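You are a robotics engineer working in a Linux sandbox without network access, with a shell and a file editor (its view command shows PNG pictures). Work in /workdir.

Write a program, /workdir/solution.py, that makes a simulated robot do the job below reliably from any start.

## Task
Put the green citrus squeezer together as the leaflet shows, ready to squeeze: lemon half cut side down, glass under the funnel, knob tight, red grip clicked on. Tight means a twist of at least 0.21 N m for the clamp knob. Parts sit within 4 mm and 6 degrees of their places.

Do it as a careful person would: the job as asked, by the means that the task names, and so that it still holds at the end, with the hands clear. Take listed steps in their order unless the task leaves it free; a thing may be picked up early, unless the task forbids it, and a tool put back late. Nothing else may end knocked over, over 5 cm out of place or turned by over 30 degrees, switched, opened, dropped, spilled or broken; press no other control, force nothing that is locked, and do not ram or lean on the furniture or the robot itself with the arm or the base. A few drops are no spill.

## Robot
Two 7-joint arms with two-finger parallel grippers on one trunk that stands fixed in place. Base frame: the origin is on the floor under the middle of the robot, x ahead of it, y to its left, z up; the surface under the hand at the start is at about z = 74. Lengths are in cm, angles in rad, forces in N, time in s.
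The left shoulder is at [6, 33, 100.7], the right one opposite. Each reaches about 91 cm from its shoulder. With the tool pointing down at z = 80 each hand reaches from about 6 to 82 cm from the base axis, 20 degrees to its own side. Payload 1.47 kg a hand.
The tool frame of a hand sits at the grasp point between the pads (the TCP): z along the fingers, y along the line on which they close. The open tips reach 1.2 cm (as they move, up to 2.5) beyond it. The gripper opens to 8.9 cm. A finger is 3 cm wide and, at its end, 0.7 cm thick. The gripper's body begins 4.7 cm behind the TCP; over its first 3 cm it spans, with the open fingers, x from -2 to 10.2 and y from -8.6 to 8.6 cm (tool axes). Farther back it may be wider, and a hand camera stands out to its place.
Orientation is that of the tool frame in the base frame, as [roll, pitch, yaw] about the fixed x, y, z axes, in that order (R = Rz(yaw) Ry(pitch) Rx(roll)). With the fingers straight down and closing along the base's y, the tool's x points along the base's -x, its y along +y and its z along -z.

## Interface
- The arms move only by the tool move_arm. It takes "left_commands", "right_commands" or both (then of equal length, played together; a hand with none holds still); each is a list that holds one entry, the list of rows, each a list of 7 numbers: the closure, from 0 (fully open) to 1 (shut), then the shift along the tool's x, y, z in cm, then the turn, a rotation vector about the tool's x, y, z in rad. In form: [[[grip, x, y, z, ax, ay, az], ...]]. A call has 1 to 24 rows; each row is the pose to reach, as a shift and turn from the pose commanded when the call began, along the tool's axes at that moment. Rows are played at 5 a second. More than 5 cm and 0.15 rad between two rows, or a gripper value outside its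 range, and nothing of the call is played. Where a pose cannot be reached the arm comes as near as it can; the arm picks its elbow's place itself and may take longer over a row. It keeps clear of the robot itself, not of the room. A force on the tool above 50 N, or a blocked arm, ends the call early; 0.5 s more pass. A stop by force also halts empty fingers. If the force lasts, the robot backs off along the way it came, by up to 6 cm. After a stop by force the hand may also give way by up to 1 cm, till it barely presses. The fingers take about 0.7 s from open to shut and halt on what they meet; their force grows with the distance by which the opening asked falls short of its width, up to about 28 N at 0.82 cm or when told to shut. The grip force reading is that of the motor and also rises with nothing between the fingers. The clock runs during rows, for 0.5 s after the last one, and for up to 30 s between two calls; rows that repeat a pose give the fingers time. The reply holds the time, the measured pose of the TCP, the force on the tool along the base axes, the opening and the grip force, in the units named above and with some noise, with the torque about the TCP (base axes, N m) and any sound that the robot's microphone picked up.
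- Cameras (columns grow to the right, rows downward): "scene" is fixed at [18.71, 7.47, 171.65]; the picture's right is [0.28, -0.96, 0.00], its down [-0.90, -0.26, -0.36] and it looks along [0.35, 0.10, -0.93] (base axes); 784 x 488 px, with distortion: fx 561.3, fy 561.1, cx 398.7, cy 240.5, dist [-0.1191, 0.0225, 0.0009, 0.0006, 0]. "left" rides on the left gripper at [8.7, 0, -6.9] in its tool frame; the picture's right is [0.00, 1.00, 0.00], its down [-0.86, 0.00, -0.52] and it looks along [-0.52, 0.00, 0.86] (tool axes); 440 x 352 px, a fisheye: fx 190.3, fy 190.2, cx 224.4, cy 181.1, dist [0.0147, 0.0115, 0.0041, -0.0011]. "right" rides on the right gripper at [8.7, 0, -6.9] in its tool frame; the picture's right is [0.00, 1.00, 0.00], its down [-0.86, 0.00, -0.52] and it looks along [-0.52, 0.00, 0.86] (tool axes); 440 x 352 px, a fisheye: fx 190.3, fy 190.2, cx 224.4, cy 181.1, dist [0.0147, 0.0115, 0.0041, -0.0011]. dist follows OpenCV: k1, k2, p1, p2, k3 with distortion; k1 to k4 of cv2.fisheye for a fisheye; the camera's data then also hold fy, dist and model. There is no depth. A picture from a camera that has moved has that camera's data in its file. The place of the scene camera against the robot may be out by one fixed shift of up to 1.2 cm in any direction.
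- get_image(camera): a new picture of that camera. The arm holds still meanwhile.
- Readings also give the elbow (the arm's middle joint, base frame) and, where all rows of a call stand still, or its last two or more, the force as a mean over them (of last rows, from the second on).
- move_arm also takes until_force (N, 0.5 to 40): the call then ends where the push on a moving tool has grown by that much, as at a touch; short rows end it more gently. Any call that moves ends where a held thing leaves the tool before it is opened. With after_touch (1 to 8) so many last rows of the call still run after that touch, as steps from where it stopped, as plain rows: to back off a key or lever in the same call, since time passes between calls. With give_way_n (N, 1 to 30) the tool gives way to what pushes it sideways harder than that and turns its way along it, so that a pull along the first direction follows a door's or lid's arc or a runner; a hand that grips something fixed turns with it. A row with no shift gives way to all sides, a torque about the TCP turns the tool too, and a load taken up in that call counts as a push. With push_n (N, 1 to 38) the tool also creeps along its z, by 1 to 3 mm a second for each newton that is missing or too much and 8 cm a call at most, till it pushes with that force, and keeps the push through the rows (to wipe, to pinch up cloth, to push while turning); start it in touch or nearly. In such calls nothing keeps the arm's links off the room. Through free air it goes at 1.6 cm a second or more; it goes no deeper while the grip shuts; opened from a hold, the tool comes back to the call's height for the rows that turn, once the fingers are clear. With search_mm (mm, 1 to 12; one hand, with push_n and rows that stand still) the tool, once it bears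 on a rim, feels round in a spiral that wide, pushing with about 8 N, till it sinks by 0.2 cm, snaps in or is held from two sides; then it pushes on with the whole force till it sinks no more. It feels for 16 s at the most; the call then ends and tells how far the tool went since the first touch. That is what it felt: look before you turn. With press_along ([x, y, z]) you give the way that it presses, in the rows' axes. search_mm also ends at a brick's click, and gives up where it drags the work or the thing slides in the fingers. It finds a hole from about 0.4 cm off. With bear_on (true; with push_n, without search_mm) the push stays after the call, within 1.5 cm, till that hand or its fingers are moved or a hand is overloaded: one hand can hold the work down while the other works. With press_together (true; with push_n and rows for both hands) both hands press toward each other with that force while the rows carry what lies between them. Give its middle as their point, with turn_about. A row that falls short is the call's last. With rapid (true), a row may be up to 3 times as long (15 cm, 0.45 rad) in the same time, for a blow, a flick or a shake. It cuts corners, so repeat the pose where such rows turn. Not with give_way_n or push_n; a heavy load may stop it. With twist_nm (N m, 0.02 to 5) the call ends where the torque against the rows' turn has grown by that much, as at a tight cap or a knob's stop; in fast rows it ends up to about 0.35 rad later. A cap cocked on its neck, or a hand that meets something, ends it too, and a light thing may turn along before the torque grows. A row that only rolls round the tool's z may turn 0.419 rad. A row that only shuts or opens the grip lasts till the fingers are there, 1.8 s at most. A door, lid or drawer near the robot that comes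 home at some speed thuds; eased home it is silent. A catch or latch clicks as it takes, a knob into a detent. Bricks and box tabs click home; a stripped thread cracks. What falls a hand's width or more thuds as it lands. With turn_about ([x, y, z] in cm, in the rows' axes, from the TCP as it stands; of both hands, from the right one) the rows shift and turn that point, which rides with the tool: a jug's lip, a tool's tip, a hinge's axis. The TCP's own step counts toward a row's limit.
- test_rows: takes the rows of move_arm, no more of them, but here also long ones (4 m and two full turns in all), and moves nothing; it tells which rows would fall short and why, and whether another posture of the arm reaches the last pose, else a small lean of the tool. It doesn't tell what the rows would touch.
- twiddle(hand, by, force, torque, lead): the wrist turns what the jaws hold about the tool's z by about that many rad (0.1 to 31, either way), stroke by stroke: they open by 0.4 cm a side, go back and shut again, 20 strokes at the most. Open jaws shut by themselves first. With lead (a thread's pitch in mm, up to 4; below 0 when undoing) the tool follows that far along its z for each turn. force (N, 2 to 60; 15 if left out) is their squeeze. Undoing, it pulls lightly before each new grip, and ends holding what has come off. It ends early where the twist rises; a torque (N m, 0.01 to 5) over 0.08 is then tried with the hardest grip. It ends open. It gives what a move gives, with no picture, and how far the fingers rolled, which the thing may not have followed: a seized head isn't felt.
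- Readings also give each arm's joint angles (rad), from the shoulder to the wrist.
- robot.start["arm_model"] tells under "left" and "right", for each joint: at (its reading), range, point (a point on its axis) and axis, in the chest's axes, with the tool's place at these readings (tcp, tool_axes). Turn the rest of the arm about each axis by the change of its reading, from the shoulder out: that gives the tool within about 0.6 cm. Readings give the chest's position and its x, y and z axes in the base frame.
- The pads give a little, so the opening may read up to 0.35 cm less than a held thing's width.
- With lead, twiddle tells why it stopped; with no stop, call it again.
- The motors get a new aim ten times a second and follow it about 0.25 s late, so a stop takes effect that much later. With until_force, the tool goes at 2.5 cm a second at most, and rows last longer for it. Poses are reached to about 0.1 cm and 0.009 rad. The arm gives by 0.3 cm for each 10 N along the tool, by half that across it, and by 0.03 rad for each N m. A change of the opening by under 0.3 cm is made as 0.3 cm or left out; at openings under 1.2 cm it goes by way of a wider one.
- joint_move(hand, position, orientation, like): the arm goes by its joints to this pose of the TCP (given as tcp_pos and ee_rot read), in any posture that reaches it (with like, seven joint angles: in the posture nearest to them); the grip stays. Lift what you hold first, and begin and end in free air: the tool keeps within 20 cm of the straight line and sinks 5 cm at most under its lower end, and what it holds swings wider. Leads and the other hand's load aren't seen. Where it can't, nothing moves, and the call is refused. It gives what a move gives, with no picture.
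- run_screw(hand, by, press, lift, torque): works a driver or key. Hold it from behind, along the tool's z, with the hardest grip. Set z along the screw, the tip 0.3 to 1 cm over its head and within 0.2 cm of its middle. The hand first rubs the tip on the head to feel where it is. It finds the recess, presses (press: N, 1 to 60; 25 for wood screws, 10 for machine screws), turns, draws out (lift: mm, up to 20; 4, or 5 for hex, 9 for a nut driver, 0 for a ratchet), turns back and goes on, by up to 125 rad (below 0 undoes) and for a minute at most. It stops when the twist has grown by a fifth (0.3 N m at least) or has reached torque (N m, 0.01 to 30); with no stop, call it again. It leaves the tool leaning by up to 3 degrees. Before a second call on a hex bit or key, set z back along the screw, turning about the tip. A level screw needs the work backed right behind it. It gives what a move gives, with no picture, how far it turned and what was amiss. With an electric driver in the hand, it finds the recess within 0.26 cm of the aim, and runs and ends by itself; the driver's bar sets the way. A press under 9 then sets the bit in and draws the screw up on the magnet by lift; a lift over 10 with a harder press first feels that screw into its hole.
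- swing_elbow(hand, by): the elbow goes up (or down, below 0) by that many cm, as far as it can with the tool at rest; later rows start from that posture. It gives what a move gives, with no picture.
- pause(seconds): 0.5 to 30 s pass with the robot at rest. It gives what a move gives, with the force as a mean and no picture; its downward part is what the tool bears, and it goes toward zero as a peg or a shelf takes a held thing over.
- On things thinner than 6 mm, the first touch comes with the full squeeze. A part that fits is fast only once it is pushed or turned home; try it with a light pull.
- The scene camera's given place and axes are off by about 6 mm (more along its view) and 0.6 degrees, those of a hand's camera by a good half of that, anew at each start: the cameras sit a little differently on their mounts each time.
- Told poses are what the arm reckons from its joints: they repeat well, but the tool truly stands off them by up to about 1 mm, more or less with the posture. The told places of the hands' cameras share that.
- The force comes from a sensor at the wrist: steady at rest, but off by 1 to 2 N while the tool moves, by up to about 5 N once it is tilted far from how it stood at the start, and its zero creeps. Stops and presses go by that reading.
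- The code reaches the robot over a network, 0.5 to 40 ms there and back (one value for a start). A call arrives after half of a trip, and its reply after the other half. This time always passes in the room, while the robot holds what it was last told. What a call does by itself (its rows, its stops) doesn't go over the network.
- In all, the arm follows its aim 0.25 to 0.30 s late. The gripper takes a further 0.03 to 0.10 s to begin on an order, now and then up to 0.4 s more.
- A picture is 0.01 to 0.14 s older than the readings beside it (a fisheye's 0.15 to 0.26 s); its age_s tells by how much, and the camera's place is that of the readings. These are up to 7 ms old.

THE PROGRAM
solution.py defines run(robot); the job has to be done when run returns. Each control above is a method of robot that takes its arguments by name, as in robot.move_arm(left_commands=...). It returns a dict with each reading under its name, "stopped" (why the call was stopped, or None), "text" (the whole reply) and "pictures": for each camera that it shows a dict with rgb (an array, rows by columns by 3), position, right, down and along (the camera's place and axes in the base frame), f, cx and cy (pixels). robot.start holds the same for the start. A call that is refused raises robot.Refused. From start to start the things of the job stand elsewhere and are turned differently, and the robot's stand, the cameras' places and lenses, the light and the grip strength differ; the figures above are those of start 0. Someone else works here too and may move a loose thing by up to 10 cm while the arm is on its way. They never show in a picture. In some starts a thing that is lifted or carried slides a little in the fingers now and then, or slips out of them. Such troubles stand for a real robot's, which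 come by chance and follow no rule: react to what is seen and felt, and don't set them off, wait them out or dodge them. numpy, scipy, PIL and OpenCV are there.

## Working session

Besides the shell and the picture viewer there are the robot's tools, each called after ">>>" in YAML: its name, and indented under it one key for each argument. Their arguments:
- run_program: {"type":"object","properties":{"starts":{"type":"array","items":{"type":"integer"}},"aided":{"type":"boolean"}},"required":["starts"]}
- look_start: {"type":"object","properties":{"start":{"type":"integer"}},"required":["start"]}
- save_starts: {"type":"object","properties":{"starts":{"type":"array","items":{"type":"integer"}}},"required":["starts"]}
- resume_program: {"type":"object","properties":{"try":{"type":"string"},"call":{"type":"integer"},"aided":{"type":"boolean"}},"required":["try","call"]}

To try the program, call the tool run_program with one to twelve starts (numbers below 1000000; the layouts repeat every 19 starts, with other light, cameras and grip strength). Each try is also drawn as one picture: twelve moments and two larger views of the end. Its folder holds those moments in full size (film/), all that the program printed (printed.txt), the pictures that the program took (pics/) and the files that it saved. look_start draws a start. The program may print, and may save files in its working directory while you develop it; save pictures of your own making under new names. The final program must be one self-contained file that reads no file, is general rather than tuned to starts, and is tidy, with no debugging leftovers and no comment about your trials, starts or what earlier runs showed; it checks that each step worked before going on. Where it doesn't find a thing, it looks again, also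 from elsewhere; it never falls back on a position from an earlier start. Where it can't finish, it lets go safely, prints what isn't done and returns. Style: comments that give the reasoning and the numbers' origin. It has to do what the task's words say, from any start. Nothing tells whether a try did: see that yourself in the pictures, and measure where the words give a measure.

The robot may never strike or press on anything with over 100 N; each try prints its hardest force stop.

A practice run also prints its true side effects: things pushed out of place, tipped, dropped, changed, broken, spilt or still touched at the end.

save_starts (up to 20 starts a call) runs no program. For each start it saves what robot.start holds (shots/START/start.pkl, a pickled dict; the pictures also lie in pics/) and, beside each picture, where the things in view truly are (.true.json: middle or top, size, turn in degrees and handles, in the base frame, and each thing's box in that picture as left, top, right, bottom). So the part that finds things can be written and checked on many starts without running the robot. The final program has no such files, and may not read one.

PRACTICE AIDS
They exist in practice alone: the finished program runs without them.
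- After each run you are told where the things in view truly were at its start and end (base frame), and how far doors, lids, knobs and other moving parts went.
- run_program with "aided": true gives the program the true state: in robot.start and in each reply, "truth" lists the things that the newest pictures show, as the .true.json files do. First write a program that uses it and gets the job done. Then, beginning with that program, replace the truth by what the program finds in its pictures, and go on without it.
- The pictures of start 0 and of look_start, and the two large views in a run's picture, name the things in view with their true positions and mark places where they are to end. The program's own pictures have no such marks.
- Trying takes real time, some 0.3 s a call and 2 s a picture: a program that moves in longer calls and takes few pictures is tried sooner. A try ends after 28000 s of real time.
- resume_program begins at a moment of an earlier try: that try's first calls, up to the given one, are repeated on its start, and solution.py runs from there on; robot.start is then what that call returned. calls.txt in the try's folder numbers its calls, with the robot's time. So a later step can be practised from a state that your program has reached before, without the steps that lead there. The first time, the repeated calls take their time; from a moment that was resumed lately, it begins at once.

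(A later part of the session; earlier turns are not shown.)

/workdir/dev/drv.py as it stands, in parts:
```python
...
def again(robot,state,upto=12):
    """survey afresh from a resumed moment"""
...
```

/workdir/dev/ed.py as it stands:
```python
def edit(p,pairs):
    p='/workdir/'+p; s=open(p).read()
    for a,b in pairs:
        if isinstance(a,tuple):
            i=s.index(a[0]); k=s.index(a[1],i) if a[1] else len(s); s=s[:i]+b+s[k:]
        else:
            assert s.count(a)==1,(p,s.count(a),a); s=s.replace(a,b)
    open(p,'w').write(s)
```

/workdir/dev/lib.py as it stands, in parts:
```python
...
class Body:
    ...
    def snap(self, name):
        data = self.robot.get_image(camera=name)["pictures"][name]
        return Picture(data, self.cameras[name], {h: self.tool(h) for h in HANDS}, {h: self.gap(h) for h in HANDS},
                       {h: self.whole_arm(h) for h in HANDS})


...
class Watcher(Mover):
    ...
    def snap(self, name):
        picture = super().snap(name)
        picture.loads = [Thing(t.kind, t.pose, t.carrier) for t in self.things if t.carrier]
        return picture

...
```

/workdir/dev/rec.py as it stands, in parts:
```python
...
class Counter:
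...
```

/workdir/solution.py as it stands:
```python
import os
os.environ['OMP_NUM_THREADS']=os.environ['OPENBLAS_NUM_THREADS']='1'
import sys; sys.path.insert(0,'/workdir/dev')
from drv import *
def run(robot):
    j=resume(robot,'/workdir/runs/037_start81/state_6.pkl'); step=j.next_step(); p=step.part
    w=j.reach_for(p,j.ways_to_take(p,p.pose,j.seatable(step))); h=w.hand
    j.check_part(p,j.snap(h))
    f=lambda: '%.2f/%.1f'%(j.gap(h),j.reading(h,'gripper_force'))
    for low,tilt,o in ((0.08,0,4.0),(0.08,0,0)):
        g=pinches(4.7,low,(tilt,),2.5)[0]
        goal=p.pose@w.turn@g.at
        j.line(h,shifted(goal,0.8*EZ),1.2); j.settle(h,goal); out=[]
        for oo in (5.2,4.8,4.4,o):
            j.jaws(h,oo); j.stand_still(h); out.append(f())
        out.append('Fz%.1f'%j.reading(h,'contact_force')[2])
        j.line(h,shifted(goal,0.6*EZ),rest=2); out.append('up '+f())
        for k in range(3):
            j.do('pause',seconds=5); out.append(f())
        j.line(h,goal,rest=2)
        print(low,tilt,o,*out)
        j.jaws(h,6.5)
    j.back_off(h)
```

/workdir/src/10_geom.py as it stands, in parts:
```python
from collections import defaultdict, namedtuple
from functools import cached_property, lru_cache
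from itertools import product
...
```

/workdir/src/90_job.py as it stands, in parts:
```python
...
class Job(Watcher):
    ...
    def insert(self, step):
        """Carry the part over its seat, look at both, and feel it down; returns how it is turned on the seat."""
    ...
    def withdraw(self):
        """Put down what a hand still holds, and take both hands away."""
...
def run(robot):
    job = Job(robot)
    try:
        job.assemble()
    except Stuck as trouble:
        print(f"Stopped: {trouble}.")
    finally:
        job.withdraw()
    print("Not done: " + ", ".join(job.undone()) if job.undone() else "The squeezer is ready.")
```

```bash
cd /workdir; cat src/40_vision.py; cat dev/build.py
```

```text
# ---------------------------------------------------------------- seeing
# A thing is measured by laying its outline over pictures and moving it until
# the outline sits on the pictures' edges.

class Camera:
    def __init__(self, name):
        self.name = name
        self.fix = np.eye(4)  # where the camera truly sits, seen from its told pose


class Picture:
    def __init__(self, data, camera, tools, gaps, arms):
        self.camera, self.data, self.gaps, self.arms = camera, data, dict(gaps), arms
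        axes = np.array([data["right"], data["down"], data["along"]]).T
        self.told = pose(data["position"], Rotation.from_matrix(axes).as_matrix())
        self.tools = {**tools, camera.name: self.told @ inv(CAMERA_MOUNT)}
        self.rgb, self.loads = np.asarray(data["rgb"]), []

    @property
    def frame(self):
        return self.told @ self.camera.fix

    @property
    @lru_cache(10)
    def slopes(self):
        """The smoothed picture and its change per pixel along the columns and the rows."""
        smooth = cv2.GaussianBlur(self.rgb.astype(np.float32), (0, 0), 0.6)
        return smooth, cv2.Scharr(smooth, -1, 1, 0) / 32, cv2.Scharr(smooth, -1, 0, 1) / 32

    def pixels(self, c):
        """Pixels of points given in the camera's own axes, by OpenCV's fisheye model."""
        d, r = self.data, np.hypot(c[..., 0], c[..., 1]) + 1e-9
        t = np.arctan2(r, c[..., 2])
        scale = t * np.polyval([*d["dist"][3::-1], 1], np.minimum(t * t, 2)) / r
        return np.stack([d["f"] * c[..., 0] * scale + d["cx"], d["fy"] * c[..., 1] * scale + d["cy"]], -1)

    def project(self, points):
        return self.pixels(apply(inv(self.frame), points))

    def inside(self, uv, border=3):
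        rows, columns = self.rgb.shape[:2]
        framed = (np.abs(uv - (columns / 2, rows / 2)) < (columns / 2 - border, rows / 2 - border)).all(-1)
        radius = np.linalg.norm(uv - (self.data["cx"], self.data["cy"]), axis=-1)
        return framed & (radius < 1.12 * self.data["f"] - border)  # the lens lights a circle only

    def placed(self, thing):
        return thing.pose if thing.carrier is None else self.tools[thing.carrier] @ thing.pose

    def hidden(self, points, things=(), fingers=True):
        """Which points (base frame) lie behind other things or behind the robot."""
        eye = self.frame[:3, 3]
        covers = [(t.shape, self.placed(t)) for t in things]
        if fingers:
            covers += [(hand_shape(round(self.gaps[h], 1)), self.tools[h]) for h in HANDS]
        out = np.zeros(len(points), bool)
        for shape, at in covers:
            back = inv(at)
            out |= shape.hides(apply(back, points), apply(back, eye), -0.06)
        for middle, radius in ((b[:3], b[3]) for b in self.arms[other(self.camera.name)] if b[3] > 2):
            rays = eye - points
            t = np.clip(((middle - points) * rays).sum(1) / (rays * rays).sum(1), 0, 1)
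            out |= np.linalg.norm(points + t[:, None] * rays - middle, axis=1) < radius
        return out

    def sample(self, image, uv):
        uv = uv.astype(np.float32)
        return cv2.remap(image, uv[..., 0], uv[..., 1], cv2.INTER_LINEAR, borderMode=cv2.BORDER_REPLICATE)

    def edges_across(self, uv, normals, reach):
        """Edges met along each normal: offsets in half pixels, their quality (0 to 1) and their exact offsets."""
        steps = np.arange(-np.ceil(reach) - 2, np.ceil(reach) + 2.1, 0.5)
        tangents = np.c_[-normals[:, 1], normals[:, 0]]
        line = uv[:, None] + steps[:, None] * normals[:, None]
        smooth, dx, dy = (sum(self.sample(image, line + k * tangents[:, None]) for k in (-1.3, 0, 1.3)) / 3
                          for image in self.slopes)
        nx, ny = normals.T[:, :, None, None]
        across, along = np.linalg.norm(dx * nx + dy * ny, axis=2), np.linalg.norm(dy * nx - dx * ny, axis=2)
        before, after = np.roll(across, 1, 1), np.roll(across, -1, 1)
        peak = (across > before) & (across >= after)
        peak[:, [0, -1]] = False
        # An edge counts by its contrast over the grain, by running the right way,
        # and less beside a stronger one, where sharpening draws a false edge.
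        quality = across ** 2 / (across ** 2 + (1.5 + 0.015 * smooth.mean(2)) ** 2)
        quality *= (across ** 2 / (across ** 2 + along ** 2 + 1e-6)) ** 2
        quality *= np.sqrt(across / (ndimage.maximum_filter1d(across, 11, axis=1) + 1e-6))
        exact = steps + 0.25 * np.clip((before - after) / (before - 2 * across + after - 1e-6), -2, 2)
        return steps, quality * peak, exact


class Sighting:
    """The visible outline of one thing in one picture, and how it moves with the thing and the camera."""

    def __init__(self, thing, picture, others):
        self.thing, self.picture = thing, picture
        at = picture.placed(thing)
        points, tangents, weights = thing.shape.outline(apply(inv(at), picture.frame[:3, 3]))
        world = apply(at, points)
        uv = picture.project(world)
        run = (picture.project(world + 0.01 * tangents @ at[:3, :3].T) - uv) / 0.01
        keep = picture.inside(uv) & ~picture.hidden(world, [t for t in others if t is not thing], thing.kind != "hand")
        self.points, self.uv = points[keep], uv[keep]
        self.normals = unit(np.c_[-run[keep, 1], run[keep, 0]])
        # Points that crowd within two pixels of each other share their evidence.
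        self.weights = weights[keep] * np.minimum(1, np.linalg.norm(run[keep], axis=1) * thing.shape.step / 2)

    def linearised(self, pivot):
        """Pixels now, and their change along the normals with a small move of the thing (about pivot) and the camera."""
        picture, thing = self.picture, self.thing
        view = inv(picture.frame) @ picture.placed(thing) @ inv(thing.pose) @ pivot
        local = apply(inv(pivot) @ thing.pose, self.points)
        c = apply(view, local)
        uv = picture.pixels(c)
        rate = np.stack([((picture.pixels(c + 1e-3 * e) - uv) * self.normals).sum(1) / 1e-3 for e in np.eye(3)], 1)
        turned = rate @ view[:3, :3]
        return uv, np.c_[turned, np.cross(local, turned)], -np.c_[rate, np.cross(c, rate)]


class Unknown:
    """A thing whose pose is in doubt by sigma (three shifts, three turns) along the axes of pivot."""

    def __init__(self, thing, sigma, pivot=None):
        self.thing, self.start = thing, thing.pose.copy()
        self.sigma = np.maximum(np.array(sigma, float), 1e-5)
        self.pivot = pose(thing.middle) if pivot is None else pivot
        self.x = np.zeros(6)

    def move(self, by):
        self.x = self.x + by
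        self.thing.pose = self.pivot @ pose(self.x[:3], self.x[3:]) @ inv(self.pivot) @ self.start

    @property
    def moved_pivot(self):
        return self.pivot @ pose(self.x[:3])


def sightings(thing, pictures, others):
    found = [Sighting(thing, picture, others) for picture in pictures
             if thing.kind != "hand" or picture.camera.name == thing.carrier]
    return [s for s in found if len(s.points) >= 6]


def support(thing, pictures, others, tolerance=0.8):
    """The share of the visible outline that lies on edges, and how much outline is visible."""
    hit = total = 0.0
    for s in sightings(thing, pictures, others):
        _, quality, exact = s.picture.edges_across(s.uv, s.normals, 2)
        hit += s.weights @ (quality * np.exp(-0.5 * (exact / tolerance) ** 2)).max(1)
        total += s.weights.sum()
    return hit / (total + 1e-6), total


def hunt(unknown, pictures, others, scale=1.0):
    """Try many poses within the doubt and take the one whose outline meets most edges."""
    sigma, tables = unknown.sigma * scale, []
    for s in sightings(unknown.thing, pictures, others):
        every = slice(None, None, 1 + len(s.points) // 160)
        rate = s.linearised(unknown.moved_pivot)[1][every]
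        reach = min(24.0, 2 + 2.2 * np.linalg.norm(rate * sigma, axis=1).max())
        steps, quality, _ = s.picture.edges_across(s.uv[every], s.normals[every], reach)
        tables.append((rate, steps, quality * (s.weights[every] * every.step)[:, None], reach))
    if not tables:
        return
    draws = np.random.default_rng(0).normal(size=(700, 6))
    draws[0] = 0
    seeds = np.zeros((1, 6))
    for spread in (1.1, 0.4, 0.15):
        trials = (seeds[:, None] + draws[:700 // len(seeds)] * sigma * spread).reshape(-1, 6)
        score = np.zeros(len(trials))
        for rate, steps, quality, reach in tables:
            blur = 2 * max(0.7, reach * spread / 12)  # in half pixels
            kernel = np.exp(-0.5 * (np.arange(-int(3 * blur), int(3 * blur) + 1) / blur) ** 2)
            near = ndimage.grey_dilation(np.log(quality + 1e-6), structure=np.log(kernel)[None], mode="nearest")
            index = np.clip(np.rint((trials @ rate.T - steps[0]) * 2).astype(int), 0, len(steps) - 1)
            score += np.exp(near)[np.arange(len(rate)), index].sum(1)
        score *= 1 - 0.004 * (((trials + unknown.x) / unknown.sigma) ** 2).sum(1)
        seeds = trials[np.argsort(-score)[:7]]
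    unknown.move(seeds[0])


def nearest_edges(sighting, uv, width):
    """Offsets to the edges that lie within about width pixels of the outline, and how much each counts."""
    _, quality, exact = sighting.picture.edges_across(uv, sighting.normals, 2 * width)
    liking = quality * np.exp(-0.5 * (exact / width) ** 2)
    return exact[np.arange(len(uv)), liking.argmax(1)], sighting.weights * liking.max(1)


def own_fit(sighting, uv, width):
    """Offsets to where the outline was found in this picture alone; far-off finds count less."""
    offset = ((sighting.uv - uv) * sighting.normals).sum(1)
    return offset, sighting.weights / (1 + np.mean(offset ** 2) / width ** 2) ** 2


def adjust(unknowns, cameras, seen, match, width):
    """One least-squares step for several things at once and for the cameras' mounts; returns their covariance."""
    # The mounts are told to be off by about 3 mm (more along the view) and 0.35 degrees.
    doubts = [u.sigma for u in unknowns] + [np.array([0.3, 0.3, 0.5, 0.007, 0.007, 0.007])] * len(cameras)
    state = [u.x for u in unknowns] + [np.r_[c.fix[:3, 3], rotvec(c.fix[:3, :3])] for c in cameras]
    normal = np.diag(np.concatenate(doubts) ** -2.0)
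    pull = -normal @ np.concatenate(state)
    for i, s in seen:
        uv, rate, by_camera = s.linearised(unknowns[i].moved_pivot)
        offset, weight = match(s, uv, width)
        columns = np.arange(6 * i, 6 * i + 6)
        if s.picture.camera in cameras:
            j = 6 * (len(unknowns) + cameras.index(s.picture.camera))
            columns, rate = np.r_[columns, j:j + 6], np.c_[rate, by_camera]
        normal[np.ix_(columns, columns)] += rate.T @ (rate * weight[:, None])
        pull[columns] += rate.T @ (weight * offset)
    step = np.linalg.solve(normal, pull).reshape(-1, 6)
    for u, by in zip(unknowns, step):
        u.move(by)
    for camera, by in zip(cameras, step[len(unknowns):]):
        camera.fix = camera.fix @ pose(by[:3], by[3:])
    return np.linalg.inv(normal)


def polish(unknowns, pictures, others, cameras=(), widths=(1.6, 1.1, 0.8, 0.7)):
    for k, width in enumerate(widths):
        if k % 2 == 0:
            seen = [(i, s) for i, u in enumerate(unknowns) for s in sightings(u.thing, pictures, others)]
        covariance = adjust(unknowns, cameras, seen, nearest_edges, width)
    return covariance


def calibrate(unknowns, pictures, others, cameras, doubt):
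    """Find each outline in each picture by itself, then move things and mounts until all the finds agree."""
    seen = []
    for (i, u), picture in product(enumerate(unknowns), pictures):
        kept = u.thing.pose
        free = Unknown(u.thing, (doubt, doubt, doubt, 0.015, 0.015, 0.03))
        if sightings(u.thing, [picture], others) and measure(free, [picture], others) > 0.4:
            seen += [(i, s) for s in sightings(u.thing, [picture], others)]
        u.thing.pose = kept
    for width in (12, 6, 3, 2, 1.2, 0.8):
        adjust(unknowns, cameras, seen, own_fit, width)
    polish(unknowns, pictures, others, cameras, (1.3, 1.1, 0.9, 0.8, 0.7, 0.7))


def measure(unknown, pictures, others):
    """Find a thing within its doubt; returns the support for the pose that it then has."""
    hunt(unknown, pictures, others)
    hunt(unknown, pictures, others, 0.3)
    polish([unknown], pictures, others)
    return support(unknown.thing, pictures, others)[0]


def on_table(thing, shift, turn):
    """The doubt of a thing that rests on the table: the told heights are good to about 1 mm."""
    return Unknown(thing, (shift, shift, 0.04, 0, 0, 0 if spins(thing.kind, thing.pose) else turn))


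def open_fingers(hand):
    """The open fingers as a landmark: they tie a camera's mount to its tool."""
    fingers = Thing("hand", np.eye(4), hand, hand_shape(round(FULL_GAP, 1)))
    return Unknown(fingers, (0.04, 0.02, 0.04, 0, 0, 0), np.eye(4))
"""src -> self-contained solution (notes stripped)"""
import re,glob,sys,ast
s=''.join(open(f).read() for f in sorted(glob.glob('/workdir/src/*.py')))
s=s.replace("    def note(self, *what):\n        pass\n\n","")
out=[l for l in s.split('\n') if not l.strip().startswith('self.note(')]
s='\n'.join(out)
ast.parse(s)
assert 'note(' not in s and 'self.true' not in s
open(sys.argv[1] if len(sys.argv)>1 else '/workdir/solution.py','w').write(s)
print(len(out),'lines', max(map(len,out)))
```

```bash
cd /workdir; cat src/45_top.py
```

```text
# ---------------------------------------------------------------- finding
# A picture is laid out on the table's plane. The table is plain, so whatever
# differs from it there is a thing, and a shape's silhouette tells which.

CELL = 0.25
GRID = np.stack(np.meshgrid(np.arange(24, 100, CELL), np.arange(-56, 76, CELL), TABLE, indexing="ij"), -1)[:, :, 0]


def cell_of(point):
    return np.rint((np.asarray(point)[..., :2] - GRID[0, 0, :2]) / CELL).astype(int)


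def grown(mask, cm):
    """The mask made wider by so many cm, or narrower below 0."""
    n = 2 * int(round(abs(cm) / CELL)) + 1
    change = cv2.dilate if cm > 0 else cv2.erode
    return change(mask.astype(np.uint8), cv2.getStructuringElement(cv2.MORPH_ELLIPSE, (n, n))) > 0


def patches(mask, least):
    """The connected parts of a mask that cover more than so many square cm."""
    labels = ndimage.label(mask)[0]
    return [labels == k for k in np.flatnonzero(np.bincount(labels.ravel()) * CELL ** 2 > least) if k]


def cut(image, corner, size):
    """A window of a map, with zeros beyond the map's border."""
    move = np.float32([[1, 0, -corner[1]], [0, 1, -corner[0]]])
    return cv2.warpAffine(image, move, (int(size[1]), int(size[0])), flags=cv2.INTER_NEAREST)


def ramp(values, none, full):
    return np.clip((values - none) / (full - none), 0, 1).astype(np.float32)


def surface(colour, plain, sample):
    """Follow the light and shade of the surface that the sample cells show: its colour, and where it lies bare."""
    usual = np.median(colour[sample], 0)
    likely = bare = plain & (np.abs(colour - usual) < (0.6, 0.035, 0.05)).all(2)
    for _ in range(3):
        weight = bare.astype(np.float32)[..., None]
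        ground = cv2.GaussianBlur(colour * weight, (0, 0), 8) + 0.002 * usual
        ground /= cv2.GaussianBlur(weight, (0, 0), 8)[..., None] + 0.002
        bare = likely & (np.abs(colour - ground) < (0.08, 0.02, 0.03)).all(2)
    return ground, bare


def paints(contrast, rough):
    """How well each cell fits each colour. The contrasts are logarithms; shadows darken the table by up to 0.3."""
    light, red, yellow = contrast.transpose(2, 0, 1)
    maps = dict(green=ramp(red, -0.09, -0.16), red=ramp(red, 0.2, 0.36), yellow=ramp(yellow, 0.2, 0.45))
    grey = 1 - np.max(list(maps.values()), 0)
    maps["odd"] = np.max([ramp(light, -0.28, -0.45), ramp(light, 0.08, 0.16), ramp(red, -0.007, -0.016),
                          ramp(yellow, -0.014, -0.03), ramp(rough, 10, 18), 1 - grey], 0)
    maps["black"] = grey * ramp(light, -0.5, -0.78)
    maps["steel"] = grey * maps["odd"] * (1 - 0.4 * ramp(light, -0.8, -1.1))
    maps["clear"] = grey * ramp(red, -0.005, -0.013) * ramp(light, -0.45, -0.25) * ramp(yellow, -0.07, -0.04)
    return maps


class TopView:
    def __init__(self, picture):
        self.picture, self.eye = picture, picture.frame[:3, 3]
        uv, coarse = picture.project(GRID), GRID[::4, ::4]
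        covered = picture.hidden(coarse.reshape(-1, 3), picture.loads).reshape(coarse.shape[:2])
        # Pixels per cm along the line of sight, where they are fewest.
        self.sharpness = np.float32(picture.data["f"] * (self.eye[2] - TABLE) / ((GRID - self.eye) ** 2).sum(2)).clip(0, 9)
        self.seen = picture.inside(uv, 6) & (self.sharpness > 2.2) & ~grown(covered.repeat(4, 0).repeat(4, 1), 1)
        self.open = self.seen
        smooth, dx, dy = picture.slopes
        rgb = picture.sample(smooth, uv) + 10
        r, g, b = np.log(rgb).transpose(2, 0, 1)
        colour = cv2.GaussianBlur(np.dstack([(r + g + b) / 3, r - g, g - b]), (0, 0), 0.8)
        rough = cv2.blur(picture.sample(np.sqrt((dx * dx + dy * dy).mean(2)), uv) / rgb.mean(2), (3, 3))
        # The work table is what most of the ground ahead of the robot shows.
        ahead = self.seen & (np.abs(GRID[..., :2] - (60, 20)) < (18, 42)).all(2)
        ahead = ahead if ahead.any() else ~ahead
        rough /= np.percentile(rough[ahead], 35) + 1e-6
        plain = self.seen & (rough < 2.2)
        ground, bare = surface(colour, plain, ahead & (rough < 2.2))
        # Its edge is a line that parts it from a floor of much the same colour, which shows only near the robot.
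        self.table = np.zeros(self.seen.shape, bool)
        for cells in patches(grown(bare, -0.25), 100):
            self.table |= cells & (GRID[cells][:, 0].max() > 50)
        # A part may also stand on the paler table that joins it on the right.
        paler = plain & (colour[..., 0] > ground[..., 0] - 0.1) & (colour[..., 2] < ground[..., 2] - 0.06)
        for cells in sorted(patches(paler, 100), key=np.sum)[-1:]:
            if GRID[cells][:, 1].mean() < 0:
                pale = surface(colour, plain & ~bare, cells)[0]
                nearer = ndimage.distance_transform_edt(~cells) < ndimage.distance_transform_edt(~self.table | cells)
                ground = np.where(nearer[..., None], pale, ground)
                self.table |= cells
        self.paints = {name: np.uint8(255 * paint) for name, paint in paints(colour - ground, rough).items()}

    def silhouette(self, shape, at):
        """The corner cell of a window round the shape, and the cells in it that the shape covers."""
        points = apply(at, shape.beads)
        reach = (self.eye[2] - TABLE) / np.maximum(self.eye[2] - points[:, 2:], 0.2 * (self.eye[2] - TABLE))
        cells = cell_of(self.eye + (points - self.eye) * reach)
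        corner = np.clip(cells.min(0) - 9, 0, np.array(GRID.shape[:2]) - 1)
        end = np.maximum(cells.max(0) + 9, corner + 1)
        window, back = GRID[corner[0]:end[0], corner[1]:end[1]], inv(at)
        mask = shape.hides(apply(back, window.reshape(-1, 3)), apply(back, self.eye), 0)
        return corner, mask.reshape(window.shape[:2])

    def explain(self, things, top):
        """Leave open only that part of the table's top which these things don't account for."""
        covered = np.zeros(self.seen.shape, bool)
        for thing in things:
            if thing.carrier is None and thing.kind != "other":
                (i, j), mask = self.silhouette(thing.shape if thing.kind != "glass" else SILHOUETTES["glass"], thing.pose)
                covered[i:i + mask.shape[0], j:j + mask.shape[1]] |= mask
        self.open = self.seen & top & ~grown(covered, 0.75)
        return self

    def worth(self, point, cells):
        """How good a view of this place these cells give, in pixels per cm."""
        return cut(self.sharpness * cells, cell_of(point) - 12, (25, 25)).mean()

    def overlap(self, kind, at, reach):
        """For each shift within reach (cells): the right colour inside the silhouette, its area, that colour round it."""
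        corner, mask = self.silhouette(SILHOUETTES[kind], at)
        size = np.array(mask.shape) + 2 * reach
        seen = cut(self.open.view(np.uint8), corner - reach, size).astype(np.float32)
        paint = cut(self.paints[PAINT.get(kind, "steel")], corner - reach, size) * seen / 255
        rim = 0.3 * (grown(mask, 0.5) & ~mask) + (grown(mask, 1.75) & ~grown(mask, 0.5))
        # What can't be seen counts a little against the shape, so that it isn't found behind things.
        return [cv2.matchTemplate(image, np.float32(cells), cv2.TM_CCORR)
                for image, cells in ((paint, mask), (0.1 + 0.9 * seen, mask), (paint, rim))]


def table_top(views):
    """The cells of the tables, which stand square to the robot; one view alone may take some floor for table."""
    top = np.zeros(GRID.shape[:2], bool)
    agreed = np.sum([v.table for v in views], 0) > 0.4 * np.sum([v.seen for v in views], 0)
    for cells in patches(grown(agreed, -0.25), 150):
        columns = np.flatnonzero(cells.any(0))
        front = int(np.percentile(cells.argmax(0)[columns], 25))
        top[front:np.flatnonzero(cells.any(1))[-1], columns[0]:columns[-1]] = True
    return top


class Spot:
    """A patch of the table where something unexplained stands; slack is how far from its middle that may be."""

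    def __init__(self, cells, maps, slack=1.5):
        self.cells, self.maps, self.slack, self.points = cells, maps, slack, GRID[cells]
        self.colours = {name: paint[cells].sum() * CELL ** 2 for name, paint in maps.items()}
        self.middle = (self.points.min(0) + self.points.max(0)) / 2
        self.radius = np.linalg.norm(self.points - self.middle, axis=1).max()
        self.depths = CELL * ndimage.distance_transform_edt(cells)[cells]
        self.solid = self.depths.max() > 1.15  # thinner spots are shadows and the table's edge

    def pieces(self):
        """A wide spot is several things run together: pieces the size of the rod, round its thickest places."""
        left, pieces = self.depths * (self.radius > 5), []
        while left.max() > 0.45 and len(pieces) < 8:
            middle = self.points[left.argmax()]
            pieces.append(Spot(self.cells & (np.linalg.norm(GRID - middle, axis=2) < 6), self.maps, 4))
            left = left * (np.linalg.norm(self.points - middle, axis=1) > 5)
        return pieces


def spots(views, known):
    """Patches that most views see covered: seen from elsewhere, a thing covers other table, but the same foot."""
    top = table_top(views)
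    weights = [v.sharpness ** 2 * v.explain(known, top).open for v in views]
    total = 255 * (sum(weights) + 1e-3)
    mean = {name: sum(w * v.paints[name] for w, v in zip(weights, views)) / total for name in views[0].paints}
    return [Spot(cells, mean) for cells in patches(grown(grown(grown(mean["odd"] > 0.55, -0.25), 0.75), -0.5), 2)]


def placings(kind, spot, rest):
    """The ways in which a part may rest like that with its middle on a spot, and the step in yaw between them."""
    period = np.pi / 4 if kind == "knob" and on_end(rest) else np.pi if kind in (*LENGTHS, "rod") else 2 * np.pi
    count = 1 if spins(kind, rest) else int(np.ceil(period / (0.21 if kind == "rod" else 0.4)))
    poses = [yawed(k * period / count, TABLE * EZ) @ rest for k in range(count)]
    return [shifted(at, (spot.middle - apply(at, SILHOUETTES[kind].ball[0])) * (1, 1, 0)) for at in poses], period / count


def likeness(kind, at, views, reach):
    """The best overlap (0 to 1) of silhouette and colour within reach cm of the pose, and the pose that has it."""
    cells = int(reach / CELL)
    inside, area, round_it = np.sum([v.overlap(kind, at, cells) for v in views], 0)
    score = inside / (area + 1) * inside / (inside + round_it + 1)
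    best = np.unravel_index(score.argmax(), score.shape)
    return float(score[best]), shifted(at, np.r_[(np.array(best) - cells) * CELL, 0])


def spun(kind, at, angle):
    """A resting part turned about the upright through its middle."""
    return turned_about(at, apply(at, SILHOUETTES[kind].ball[0]), EZ * angle)


def fit(kind, rest, spot, views, known):
    """The part that would explain a spot best, and how well: the overlap of its silhouette times its edges' support."""
    size = SILHOUETTES[kind].ball[1]
    if spot.colours[PAINT.get(kind, "steel")] < 0.15 * size ** 2 or spot.radius < (0.8 if kind == "rod" else 0.35) * size:
        return 0.0, None
    worths = np.array([v.worth(spot.middle, v.open) for v in views])
    views = [views[i] for i in np.argsort(-worths)[:4] if worths[i] >= 0.5 * worths.max()]
    pictures = [v.picture for v in views]
    reach = min(abs(spot.radius - size) + spot.slack, 8)
    poses, step = placings(kind, spot, rest)
    rough = sorted((likeness(kind, at, views[:2], reach) for at in poses), key=lambda r: -r[0])
    found = [(0.0, None)]
    tried = rough if kind == "lemon" else rough[:3]  # its silhouette hardly tells which way it leans
    for at in [at for score, at in tried if score > max(0.3, 0.85 * rough[0][0])]:
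        turns = (0,) if spins(kind, rest) else np.arange(-2, 3) * step / 5
        thing = Thing(kind, max((likeness(kind, spun(kind, at, a), views, 1) for a in turns), key=lambda r: r[0])[1])
        if kind == "rod":
            edges = rod_ends(thing, pictures)
        else:
            edges = measure(on_table(thing, 0.3, step / 4), pictures, known)
        found.append((edges * likeness(kind, thing.pose, views, 0.25)[0], thing))
    return max(found, key=lambda f: f[0])


def rod_ends(rod, pictures):
    """Slide the rod, and turn it end for end, to where its middle line changes at its ends and at the collar's.

    Its long edges are of no use: the polished steel mirrors the table. Returns how clear the changes are (0 to 1).
    """
    along = np.arange(-25, 10 * ROD_LENGTH + 26) / 10
    strip = np.stack(np.meshgrid((0.0,), (-0.25, 0, 0.25), along, indexing="ij"), -1)[0]
    strip[..., 0] -= 0.35  # the top of the rod
    change = np.zeros(len(along))
    for picture in pictures:
        colour = np.log(picture.sample(picture.slopes[0], picture.project(apply(rod.pose, strip))) + 10)
        step = np.linalg.norm(ndimage.gaussian_filter1d(colour, 2, axis=1, order=1), axis=2).mean(0)
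        change += step / (step + 3 * np.median(step) + 1e-6) / len(pictures)
    marks = np.array([0, ROD_STUB, ROD_COLLAR, ROD_LENGTH])
    clear, slide, turned = max((np.interp(slide + (ROD_LENGTH - marks if turned else marks), along, change).mean(), slide, turned)
                               for slide in np.arange(-10, 11) / 10 for turned in (False, True))
    rod.pose = shifted(rod.pose, slide * rod.pose[:3, 2] * (1, 1, 0))
    rod.pose = spun("rod", rod.pose, np.pi * turned)
    return clear


def identify(kinds, places, views, known, dropped):
    """Share the spots out among the wanted kinds so that the fits are best in sum; returns (score, thing) pairs."""
    fits = {}
    for kind in set(kinds):
        ways = rests(kind)[:None if dropped else 1]
        fits[kind] = [max((fit(kind, rest, spot, views, known) for rest in ways), key=lambda f: f[0]) for spot in places]
    table = np.array([[score for score, _ in fits[kind]] for kind in kinds]).reshape(len(kinds), len(places))
    shared = [fits[kinds[i]][j] for i, j in zip(*linear_sum_assignment(-table ** 2)) if table[i, j] > 0]
    found = []
    for score, thing in sorted(shared, key=lambda f: -f[0]):
        if all(np.linalg.norm((thing.middle - t.middle)[:2]) > 2.5 for _, t in found):  # two spots, one thing
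            found.append((score, thing))
    return found


def hole_vote(part, pictures, others):
    """Above 0 where the pictures show the part's hole at the end where its pose has it, below 0 where at the other."""
    ring, vote = np.array([heading(a) for a in np.arange(8) * np.pi / 4]), 0.0
    for picture, (z, outward) in product(pictures, ((0, -1), (LENGTHS[part.kind], 1))):
        points = apply(part.pose, np.stack([0.25 * ring, 0.88 * ring]) + z * EZ)
        ray, uv = picture.frame[:3, 3] - points.mean((0, 1)), picture.project(points)
        sharpness = picture.data["f"] * outward * (part.pose[:3, 2] @ ray) / (ray @ ray)
        hidden = picture.hidden(points.reshape(-1, 3), [t for t in others if t is not part]).any()
        if sharpness > 1.5 and picture.inside(uv).all() and not hidden:
            middle, wall = np.median(picture.sample(picture.slopes[0], uv)[..., 0], 1)
            vote += outward * sharpness ** 2 * (middle / (wall + 1) - 0.77)  # a hole has 0.3 to 0.7 of the wall's light
    return vote


def face(part, pictures, others):
    """Turn the pose of grip or knob end for end if its hole says so; tells whether it did."""
    wrong = hole_vote(part, pictures, others) < 0
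    if wrong:
        part.pose = part.pose @ end_for_end(part.kind)
    return wrong


def find_parts(kinds, views, known, dropped):
    """The scores of the parts that are found, by part.

    Once a part is accounted for, one close beside it has a spot of its own; in the last round spots are cut up.
    """
    found, left = {}, list(kinds)
    for cut_up in (False, False, True):
        places = spots(views, known + list(found)) if left else []
        places = [piece for spot in places for piece in spot.pieces()] if cut_up else places
        for score, part in identify(left, places, views, known + list(found), dropped):
            if score > (0.3 if cut_up else 0.25) * CLEARNESS[part.kind]:
                found[part] = score
                left.remove(part.kind)
    return found


def clutter(views, known):
    """Whatever else stands about, as heaps that are the higher the wider they are."""
    heaps, skins = Shape(), cKDTree(np.vstack([apply(t.pose, t.shape.skin)[:, :2] for t in known]))
    for spot in spots(views, known):
        if spot.solid and np.median(skins.query(spot.points[:, :2])[0]) > 2:  # nearer than that it is a thing's shadow
            heaps.skin = np.vstack([heaps.skin, spot.points + np.minimum(1 + 3.4 * spot.depths, 11)[:, None] * EZ])
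    heaps.points = np.zeros((1, 3))
    return Thing("other", np.eye(4), shape=heaps)


def find_stand(views, shape=SHAPES["stand"]):
    """The stand as the newest view that shows it well has it. One view alone needs no calibration.

    Parts on the stand cover half its green foot, so the colour only proposes places and the edges decide.
    """
    for view in views[::-1]:
        found = [(0.0, None)]
        for spot in (s for s in spots([view], []) if s.colours["green"] > 25):
            poses, step = placings("stand", spot, np.eye(4))
            rough = sorted((likeness("stand", at, [view], 8) for at in poses), key=lambda r: -r[0])
            for _, at in rough[:8]:
                stand = Thing("stand", at, shape=shape)
                for shift, turn in ((0.8, step / 3), (0.3, step / 8)):
                    edges = measure(on_table(stand, shift, turn), [view.picture], [])
                if likeness("stand", stand.pose, [view], 0.25)[0] > 0.7 * rough[0][0] > 0.15:
                    found.append((edges, stand))
        score, stand = max(found, key=lambda f: f[0])
        if score > 0.48:
            return Thing("stand", stand.pose)
    return None


def find_leaflet(views):
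    """The leaflet's foot is a straight line of 42 cm, with table before it and at its ends, and none behind it."""
    table = grown(np.any([v.table for v in views], 0), 0.75)
    covered = np.float32(np.any([v.seen for v in views], 0) * np.where(table, -1, 1))
    x, y = np.meshgrid(np.arange(-56, 57) * CELL, np.arange(-112, 113) * CELL, indexing="ij")
    found = []
    for yaw in np.radians(np.arange(-20, 21, 2)):
        deep, wide = x * np.cos(yaw) + y * np.sin(yaw), np.abs(y * np.cos(yaw) - x * np.sin(yaw))
        zones = ((deep > 0) & (deep < 7) & (wide < 21), (deep < 0) & (deep > -3) & (wide < 21),
                 (deep > 0) & (deep < 4) & (wide > 21) & (wide < 26))
        pattern = sum(share * zone / zone.sum() for share, zone in zip((0.5, -0.3, -0.2), zones))
        score = cv2.filter2D(covered, -1, np.float32(pattern), borderType=cv2.BORDER_CONSTANT)
        best = np.unravel_index(score.argmax(), score.shape)
        found.append((score[best], yaw, *GRID[best][:2]))
    score, yaw, x, y = max(found)
    if score < 0.55:
        return None
    leaflet = Thing("leaflet", yawed(yaw, (x, y, TABLE)))
    measure(on_table(leaflet, 0.5, 0.015), [v.picture for v in views], [])
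    return leaflet
```

```bash
cd /workdir; cat src/50_arm.py
```

```text
# ---------------------------------------------------------------- the arms

TURN_COST = 20.0  # cm of shift that count as much as 1 rad of turn
ROW_SHIFT, ROW_TURN = 3.0, 0.13  # a row in free air; the limits are 5 cm and 0.15 rad


class Arm:
    """Kinematics from the told arm model. Its least-change tracking matches the robot's own choice of elbow."""

    def __init__(self, start, hand):
        model, chest, axes = start["arm_model"][hand], np.array(start["chest position"]), np.array(start["chest axes"])
        self.home = np.array(model["at"])
        self.low, self.high = np.array(model["range"]).T
        self.points, self.axes = np.array(model["point"]) @ axes + chest, unit(np.array(model["axis"]) @ axes)
        self.tool = pose(np.array(model["tcp"]) @ axes + chest,
                         Rotation.from_matrix((np.array(model["tool_axes"]) @ axes).T).as_matrix())
        self.cross = np.array([np.cross(np.eye(3), a) for a in self.axes])
        self.cross2 = self.cross @ self.cross
        self.shoulder = self.points[0]

    def forward(self, Q):
        """Joint points, joint axes and tool poses for rows of joint angles."""
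        d = (Q - self.home)[..., None, None]
        turns = np.eye(3) + np.sin(d) * self.cross + (1 - np.cos(d)) * self.cross2
        R, t = np.tile(np.eye(3), (len(Q), 1, 1)), np.zeros((len(Q), 3))
        points, axes, T = np.empty((len(Q), 7, 3)), np.empty((len(Q), 7, 3)), np.zeros((len(Q), 4, 4))
        for j in range(7):
            points[:, j], axes[:, j] = R @ self.points[j] + t, R @ self.axes[j]
            R = R @ turns[:, j]
            t = points[:, j] - R @ self.points[j]
        T[:, :3, :3], T[:, :3, 3], T[:, 3, 3] = R @ self.tool[:3, :3], R @ self.tool[:3, 3] + t, 1
        return points, axes, T

    def track(self, Q, goals, rounds, free_roll=False):
        """Joint angles for the goal poses, reached from Q by the least change; and the error that is left."""
        low, high = self.low.copy(), self.high.copy()
        if free_roll:
            low[6], high[6] = -20, 20
        for k in range(rounds + 1):
            points, axes, T = self.forward(Q)
            turn = rotvec(goals[:, :3, :3] @ T[:, :3, :3].transpose(0, 2, 1))
            error = np.c_[goals[:, :3, 3] - T[:, :3, 3], TURN_COST * turn]
            if k == rounds:
                return Q, np.linalg.norm(error, axis=1)
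            J = np.concatenate([np.cross(axes, T[:, None, :3, 3] - points), TURN_COST * axes], 2)
            willing = J * np.clip(np.minimum(Q - low, high - Q) / 0.3, 0.02, 1)[..., None]
            step = (willing @ np.linalg.solve(J.transpose(0, 2, 1) @ willing + np.eye(6), error[..., None]))[..., 0]
            step *= np.minimum(1, 0.3 / (np.abs(step).max(1, keepdims=True) + 1e-9))
            Q = np.clip(Q + step, low + 0.02, high - 0.02)

    def solve(self, goals, rest):
        """The postures in which the arm arrives at the goals from its rest posture, wrist roll within its range."""
        Q, start = np.tile(rest, (len(goals), 1)), self.forward(rest[None])[2][0]
        lean = np.array([swing(start[:3, 2], g[:3, 2]) for g in goals])
        for f in np.linspace(0, 1, 9)[1:]:
            between = np.tile(np.eye(4), (len(goals), 1, 1))
            between[:, :3, :3] = Rotation.from_rotvec(f * lean).as_matrix() @ start[:3, :3]
            between[:, :3, 3] = start[:3, 3] + f * (goals[:, :3, 3] - start[:3, 3])
            Q, _ = self.track(Q, between, 2, True)
        _, axes, T = self.forward(Q)
        Q[:, 6] += (rotvec(goals[:, :3, :3] @ T[:, :3, :3].transpose(0, 2, 1)) * axes[:, 6]).sum(1)
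        Q, error = self.track(Q, goals, 6, True)
        Q[:, 6] = wrap(Q[:, 6])
        return Q, error

    def room(self, Q):
        """How far the joints are from their ends; the elbow's end is the stretched arm, at 0.41 rad."""
        return np.minimum(np.minimum(Q - self.low, self.high - Q).min(-1), Q[..., 3] - 0.41)

    def balls(self, Q, gap, load=None):
        """Middles and radii of balls that hold hand, load and forearm; and how many of them belong to the hand."""
        points, _, T = self.forward(Q)
        local = hand_balls(round(gap, 1))
        if load is not None:
            local = np.vstack([local, np.c_[apply(load.pose, load.shape.beads), np.full(len(load.shape.beads), 0.2)]])
        f = np.linspace(0, 1, 7)[:, None]
        middles = [T[:, None, :3, 3] + local[:, :3] @ T[:, :3, :3].transpose(0, 2, 1),
                   points[:, None, 4] * (1 - f) + points[:, None, 3] * f]
        return np.concatenate(middles, 1), np.r_[local[:, 3], 7.0, 6.5, 6.0, 6.0, 6.5, 7.0, 7.5], len(local)

    def whole(self, q, gap):
        """Rows of x, y, z and radius for the entire arm, down to its foot."""
        middles, radii, _ = self.balls(q[None], gap)
        elbow = self.forward(q[None])[0][0, 3]
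        trunk = np.vstack([np.linspace(elbow, self.shoulder, 6)[1:], self.shoulder - EZ * np.array([[8], [16], [24]])])
        return np.vstack([np.c_[middles[0], radii], np.c_[trunk, np.full(len(trunk), 8.0)]])


class Room:
    """What an arm must keep clear of: skin points, the table, the wall behind it, and the robot itself."""

    def __init__(self, points, wall, other_arm, shoulder):
        self.tree, self.wall, self.shoulder = cKDTree(points), wall, shoulder
        self.other = other_arm[other_arm[:, 3] > 2]

    def clearance(self, middles, radii, hand_count):
        gaps = np.empty(middles.shape[:2])
        for group in (radii < 1, (radii >= 1) & (radii < 3), radii >= 3):
            far = radii[group].max() + 3
            distance = self.tree.query(middles[:, group], distance_upper_bound=far)[0]
            gaps[:, group] = np.minimum(distance, far)
        gaps = np.minimum(gaps, self.wall - middles[..., 0]) - radii
        # The table's height is well known, so fingertips and load may come close to it.
        above = middles[..., 2] - TABLE - radii
        gaps = np.minimum(gaps, np.where(radii < 1, np.maximum(above, 12 * above), above))
        large = radii > 2
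        robot = np.linalg.norm(middles[:, large, None] - self.other[:, :3], axis=3) - self.other[:, 3]
        # The robot keeps some 3 cm from itself; the arm's own foot and shoulder are 9 cm thick.
        own = middles[:, :hand_count + 1] - self.shoulder
        own[..., 2] = np.maximum(own[..., 2] - 4, 0)
        own = np.linalg.norm(own, axis=2) - radii[:hand_count + 1] - 9
        return np.min([gaps.min(1), (robot.min(2) - radii[large]).min(1) - 3, own.min(1) - 1], 0).clip(max=3)


def straight(a, b, shift=ROW_SHIFT, turn=ROW_TURN):
    """Poses from a (left out) to b along a straight line."""
    d, w = b[:3, 3] - a[:3, 3], rotvec(b[:3, :3] @ a[:3, :3].T)
    n = int(max(1, np.ceil(np.linalg.norm(d) / shift - 1e-6), np.ceil(np.linalg.norm(w) / turn - 1e-6)))
    return [pose(a[:3, 3] + f * d, pose(turn=f * w)[:3, :3] @ a[:3, :3]) for f in np.arange(1, n + 1) / n]


def turnings(a, b):
    """Ways to turn from a to b, as (angle, function of 0..1): about the upright or the tool's axis, either way round."""
    Ra, Rb, ways = a[:3, :3], b[:3, :3], []
    lean = swing(Ra[:, 2], Rb[:, 2])
    roll = yaw_of((pose(turn=lean)[:3, :3] @ Ra).T @ Rb)
    tip = swing(EZ, Ra @ Rb.T @ EZ) * -1
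    spin = yaw_of(Rb @ (pose(turn=tip)[:3, :3] @ Ra).T)
    for extra in (0, 2 * np.pi):
        r, s = roll - np.copysign(extra, roll), spin - np.copysign(extra, spin)
        ways.append((np.linalg.norm(tip) + abs(s), lambda f, s=s: (yawed(f * s) @ pose(turn=f * tip))[:3, :3] @ Ra))
        if min(-Ra[2, 2], -Rb[2, 2]) < 0.99:
            ways.append((np.linalg.norm(lean) + abs(r) + 0.5,
                         lambda f, r=r: pose(turn=f * lean)[:3, :3] @ Ra @ yawed(f * r)[:3, :3]))
    return ways


def route(a, b, vias, turning):
    """Poses from a to b through the points vias; the tool turns between the first and the last of them."""
    angle, turned = turning
    line = np.array(vias, float)
    run = np.r_[0, np.cumsum(np.linalg.norm(np.diff(line, axis=0), axis=1) + 1e-6)]
    n = int(max(1, np.ceil(run[-1] / ROW_SHIFT), np.ceil(angle / ROW_TURN)))
    middle = [pose([np.interp(f * run[-1], run, line[:, k]) for k in range(3)], turned(f)) for f in np.arange(n + 1) / n]
    first = straight(a, middle[0]) if np.linalg.norm(line[0] - a[:3, 3]) > 0.01 else []
    last = straight(middle[-1], b) if np.linalg.norm(line[-1] - b[:3, 3]) > 0.01 else []
    return first + middle[1:] + last


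def via_choices(a, b):
    """Batches of waypoints: the direct line, then over things, then round them nearer the robot, then anywhere."""
    p, q = a[:3, 3], b[:3, 3]

    def at(point, z):
        return np.r_[point[:2], max(point[2], TABLE + z)]

    yield [[p, q], [p + 3 * EZ, q + 3 * EZ], [p - 6 * a[:3, 2], q - 6 * b[:3, 2]]]
    heights = (12, 19, 27, 33, 40)
    yield [v for z in heights for v in ([at(p, z), at(q, z)], [at(p, z), q], [p, at(q, z)])]
    yield [[at(p, min(z, 14)), (x, (p[1] + q[1]) / 2, TABLE + z), at(q, min(z, 14))]
           for x in (32, 42, 52) for z in (14, 26, 36)]
    rng = np.random.default_rng(1)
    for spread in (6, 10, 14, 18):
        yield [[p + rng.uniform(0, 6) * unit(EZ * rng.random() - a[:3, 2]),
                at(p + rng.normal(size=3) * spread - EX * spread / 2, 10),
                at(q + rng.normal(size=3) * spread - EX * spread / 2, 10),
                q + rng.uniform(0, 6) * unit(EZ * rng.random() - b[:3, 2])] for _ in range(14)]


def follow(arm, Q, paths, room, gap, load, free_roll=False):
    """Track several paths at once. Returns, per path and pose, joints, tracking error and clearance."""
    n = max(map(len, paths))
    goals = np.array([list(p) + [p[-1]] * (n - len(p)) for p in paths])
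    joints, errors = np.empty((len(paths), n, 7)), np.empty((len(paths), n))
    for k in range(n):
        Q, errors[:, k] = arm.track(Q, goals[:, k], 3, free_roll)
        joints[:, k] = Q
    clear = np.full(errors.shape, -9.0)
    for i in np.flatnonzero(errors.max(1) < 0.2):
        m = len(paths[i])
        clear[i, :m] = room.clearance(*arm.balls(joints[i, :m], gap, load))
        clear[i, m:] = clear[i, m - 1]
    return joints, errors, clear


def plan_route(arm, q, a, b, room, gap, load, tail=()):
    """The shortest of many ways from a to b that the arm can follow, and from whose end it can go on along tail."""
    ways = turnings(a, b)
    here = room.clearance(*arm.balls(q[None], gap, load))[0]
    for batch in via_choices(a, b):
        paths = [route(a, b, vias, way) for vias in batch for way in ways]
        joints, errors, clear = follow(arm, np.tile(q, (len(paths), 1)), paths, room, gap, load)
        for i in np.argsort([len(p) for p in paths], kind="stable"):
            places = np.array([T[:3, 3] for T in paths[i]])
            n, there = len(places), clear[i, len(places) - 1]
            # 1.2 cm to spare, except where the way has to begin or end closer than that.
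            needed = np.min([np.full(n, 1.2), here - 0.1 + 0.1 * np.linalg.norm(places - a[:3, 3], axis=1),
                             max(there, 0.15) - 0.1 + 0.1 * np.linalg.norm(places - b[:3, 3], axis=1)], 0)
            jump = np.abs(np.diff(np.vstack([q, joints[i, :n]]), axis=0)).max()
            slack = min(0.045, arm.room(q) - 0.01)
            if (clear[i, :n] < needed).any() or jump > 0.45 or arm.room(joints[i, :n]).min() < slack:
                continue
            if len(tail):
                after, error, free = follow(arm, joints[i, n - 1:n], [tail], room, gap, None)
                if error.max() > 0.1 or free.min() < -0.1 or arm.room(after).min() < 0.04:
                    continue
            return paths[i]
    return None
```

```bash
cd /workdir; cat > /tmp/e.py <<'EOF'
import sys; sys.path.insert(0,'dev')
from ed import edit
edit('src/10_geom.py',[
('''from collections import defaultdict, namedtuple
''','''"""Put the citrus squeezer together in the leaflet's order.

The hand cameras survey the table, and models of the parts are fitted to their pictures. Each part is then
measured again from just above, taken in a way that also lets the hand reach its seat, felt down onto that seat
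and looked at there. The knob is turned until the wrist reads it tight, and the red grip is pressed until it is
heard to snap. A part that has been moved or has slipped is searched for, and its step is tried again.
"""
from collections import defaultdict, namedtuple
'''),
])
edit('src/90_job.py',[
('''    except Stuck as trouble:
        print(f"Stopped: {trouble}.")
    finally:
        job.withdraw()
''','''    except Exception as trouble:  # whatever went wrong, the hands still have to let go and leave
        print(f"Stopped: {trouble}.")
    job.withdraw()
'''),
])
EOF
python3 /tmp/e.py; python3 dev/build.py /tmp/sol.py; awk 'length>125{print FILENAME": "FNR": "length}' /tmp/sol.py; python3 - <<'EOF'
import ast,collections,re
s=open('/tmp/sol.py').read(); t=ast.parse(s)
names=collections.Counter(re.findall(r'[A-Za-z_]\w*',re.sub(r'""".*?"""','',re.sub(r'#.*','',s),flags=re.S)))
for n in ast.walk(t):
    if isinstance(n,(ast.FunctionDef,ast.ClassDef)) and names[n.name]<2: print('unused def',n.name)
    if isinstance(n,ast.Attribute) and isinstance(n.ctx,ast.Store):
        if not any(isinstance(m,ast.Attribute) and m.attr==n.attr and isinstance(m.ctx,ast.Load) for m in ast.walk(t)): print('attr never read',n.attr)
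for n in t.body:
    if isinstance(n,ast.Assign):
        for x in ast.walk(n.targets[0]):
            if isinstance(x,ast.Name) and names[x.id]<2: print('unused const',x.id)
    if isinstance(n,(ast.Import,ast.ImportFrom)):
        for a in n.names:
            if names[a.asname or a.name]<2: print('unused import',a.name)
for f in ast.walk(t):
    if isinstance(f,ast.FunctionDef):
        loads={x.id for x in ast.walk(f) if isinstance(x,ast.Name) and isinstance(x.ctx,ast.Load)}
        st={x.id for x in ast.walk(f) if isinstance(x,ast.Name) and isinstance(x.ctx,ast.Store)}|{a.arg for a in f.args.args}
        u=st-loads-{'_','self'}
        if u: print('unused local',f.name,u)
        g={n.name for n in t.body if isinstance(n,ast.FunctionDef)}
        if st&g: print('shadows',f.name,st&g)
EOF
```

```text
2509 lines 130
/tmp/sol.py: 996: 130
/tmp/sol.py: 2023: 128
shadows frustum_planes {'side'}
shadows base_shape {'side'}
shadows route {'run'}
unused local plan_route {'errors'}
shadows outline {'side'}
shadows __init__ {'run'}
shadows feel {'run'}
shadows views {'fit'}
```

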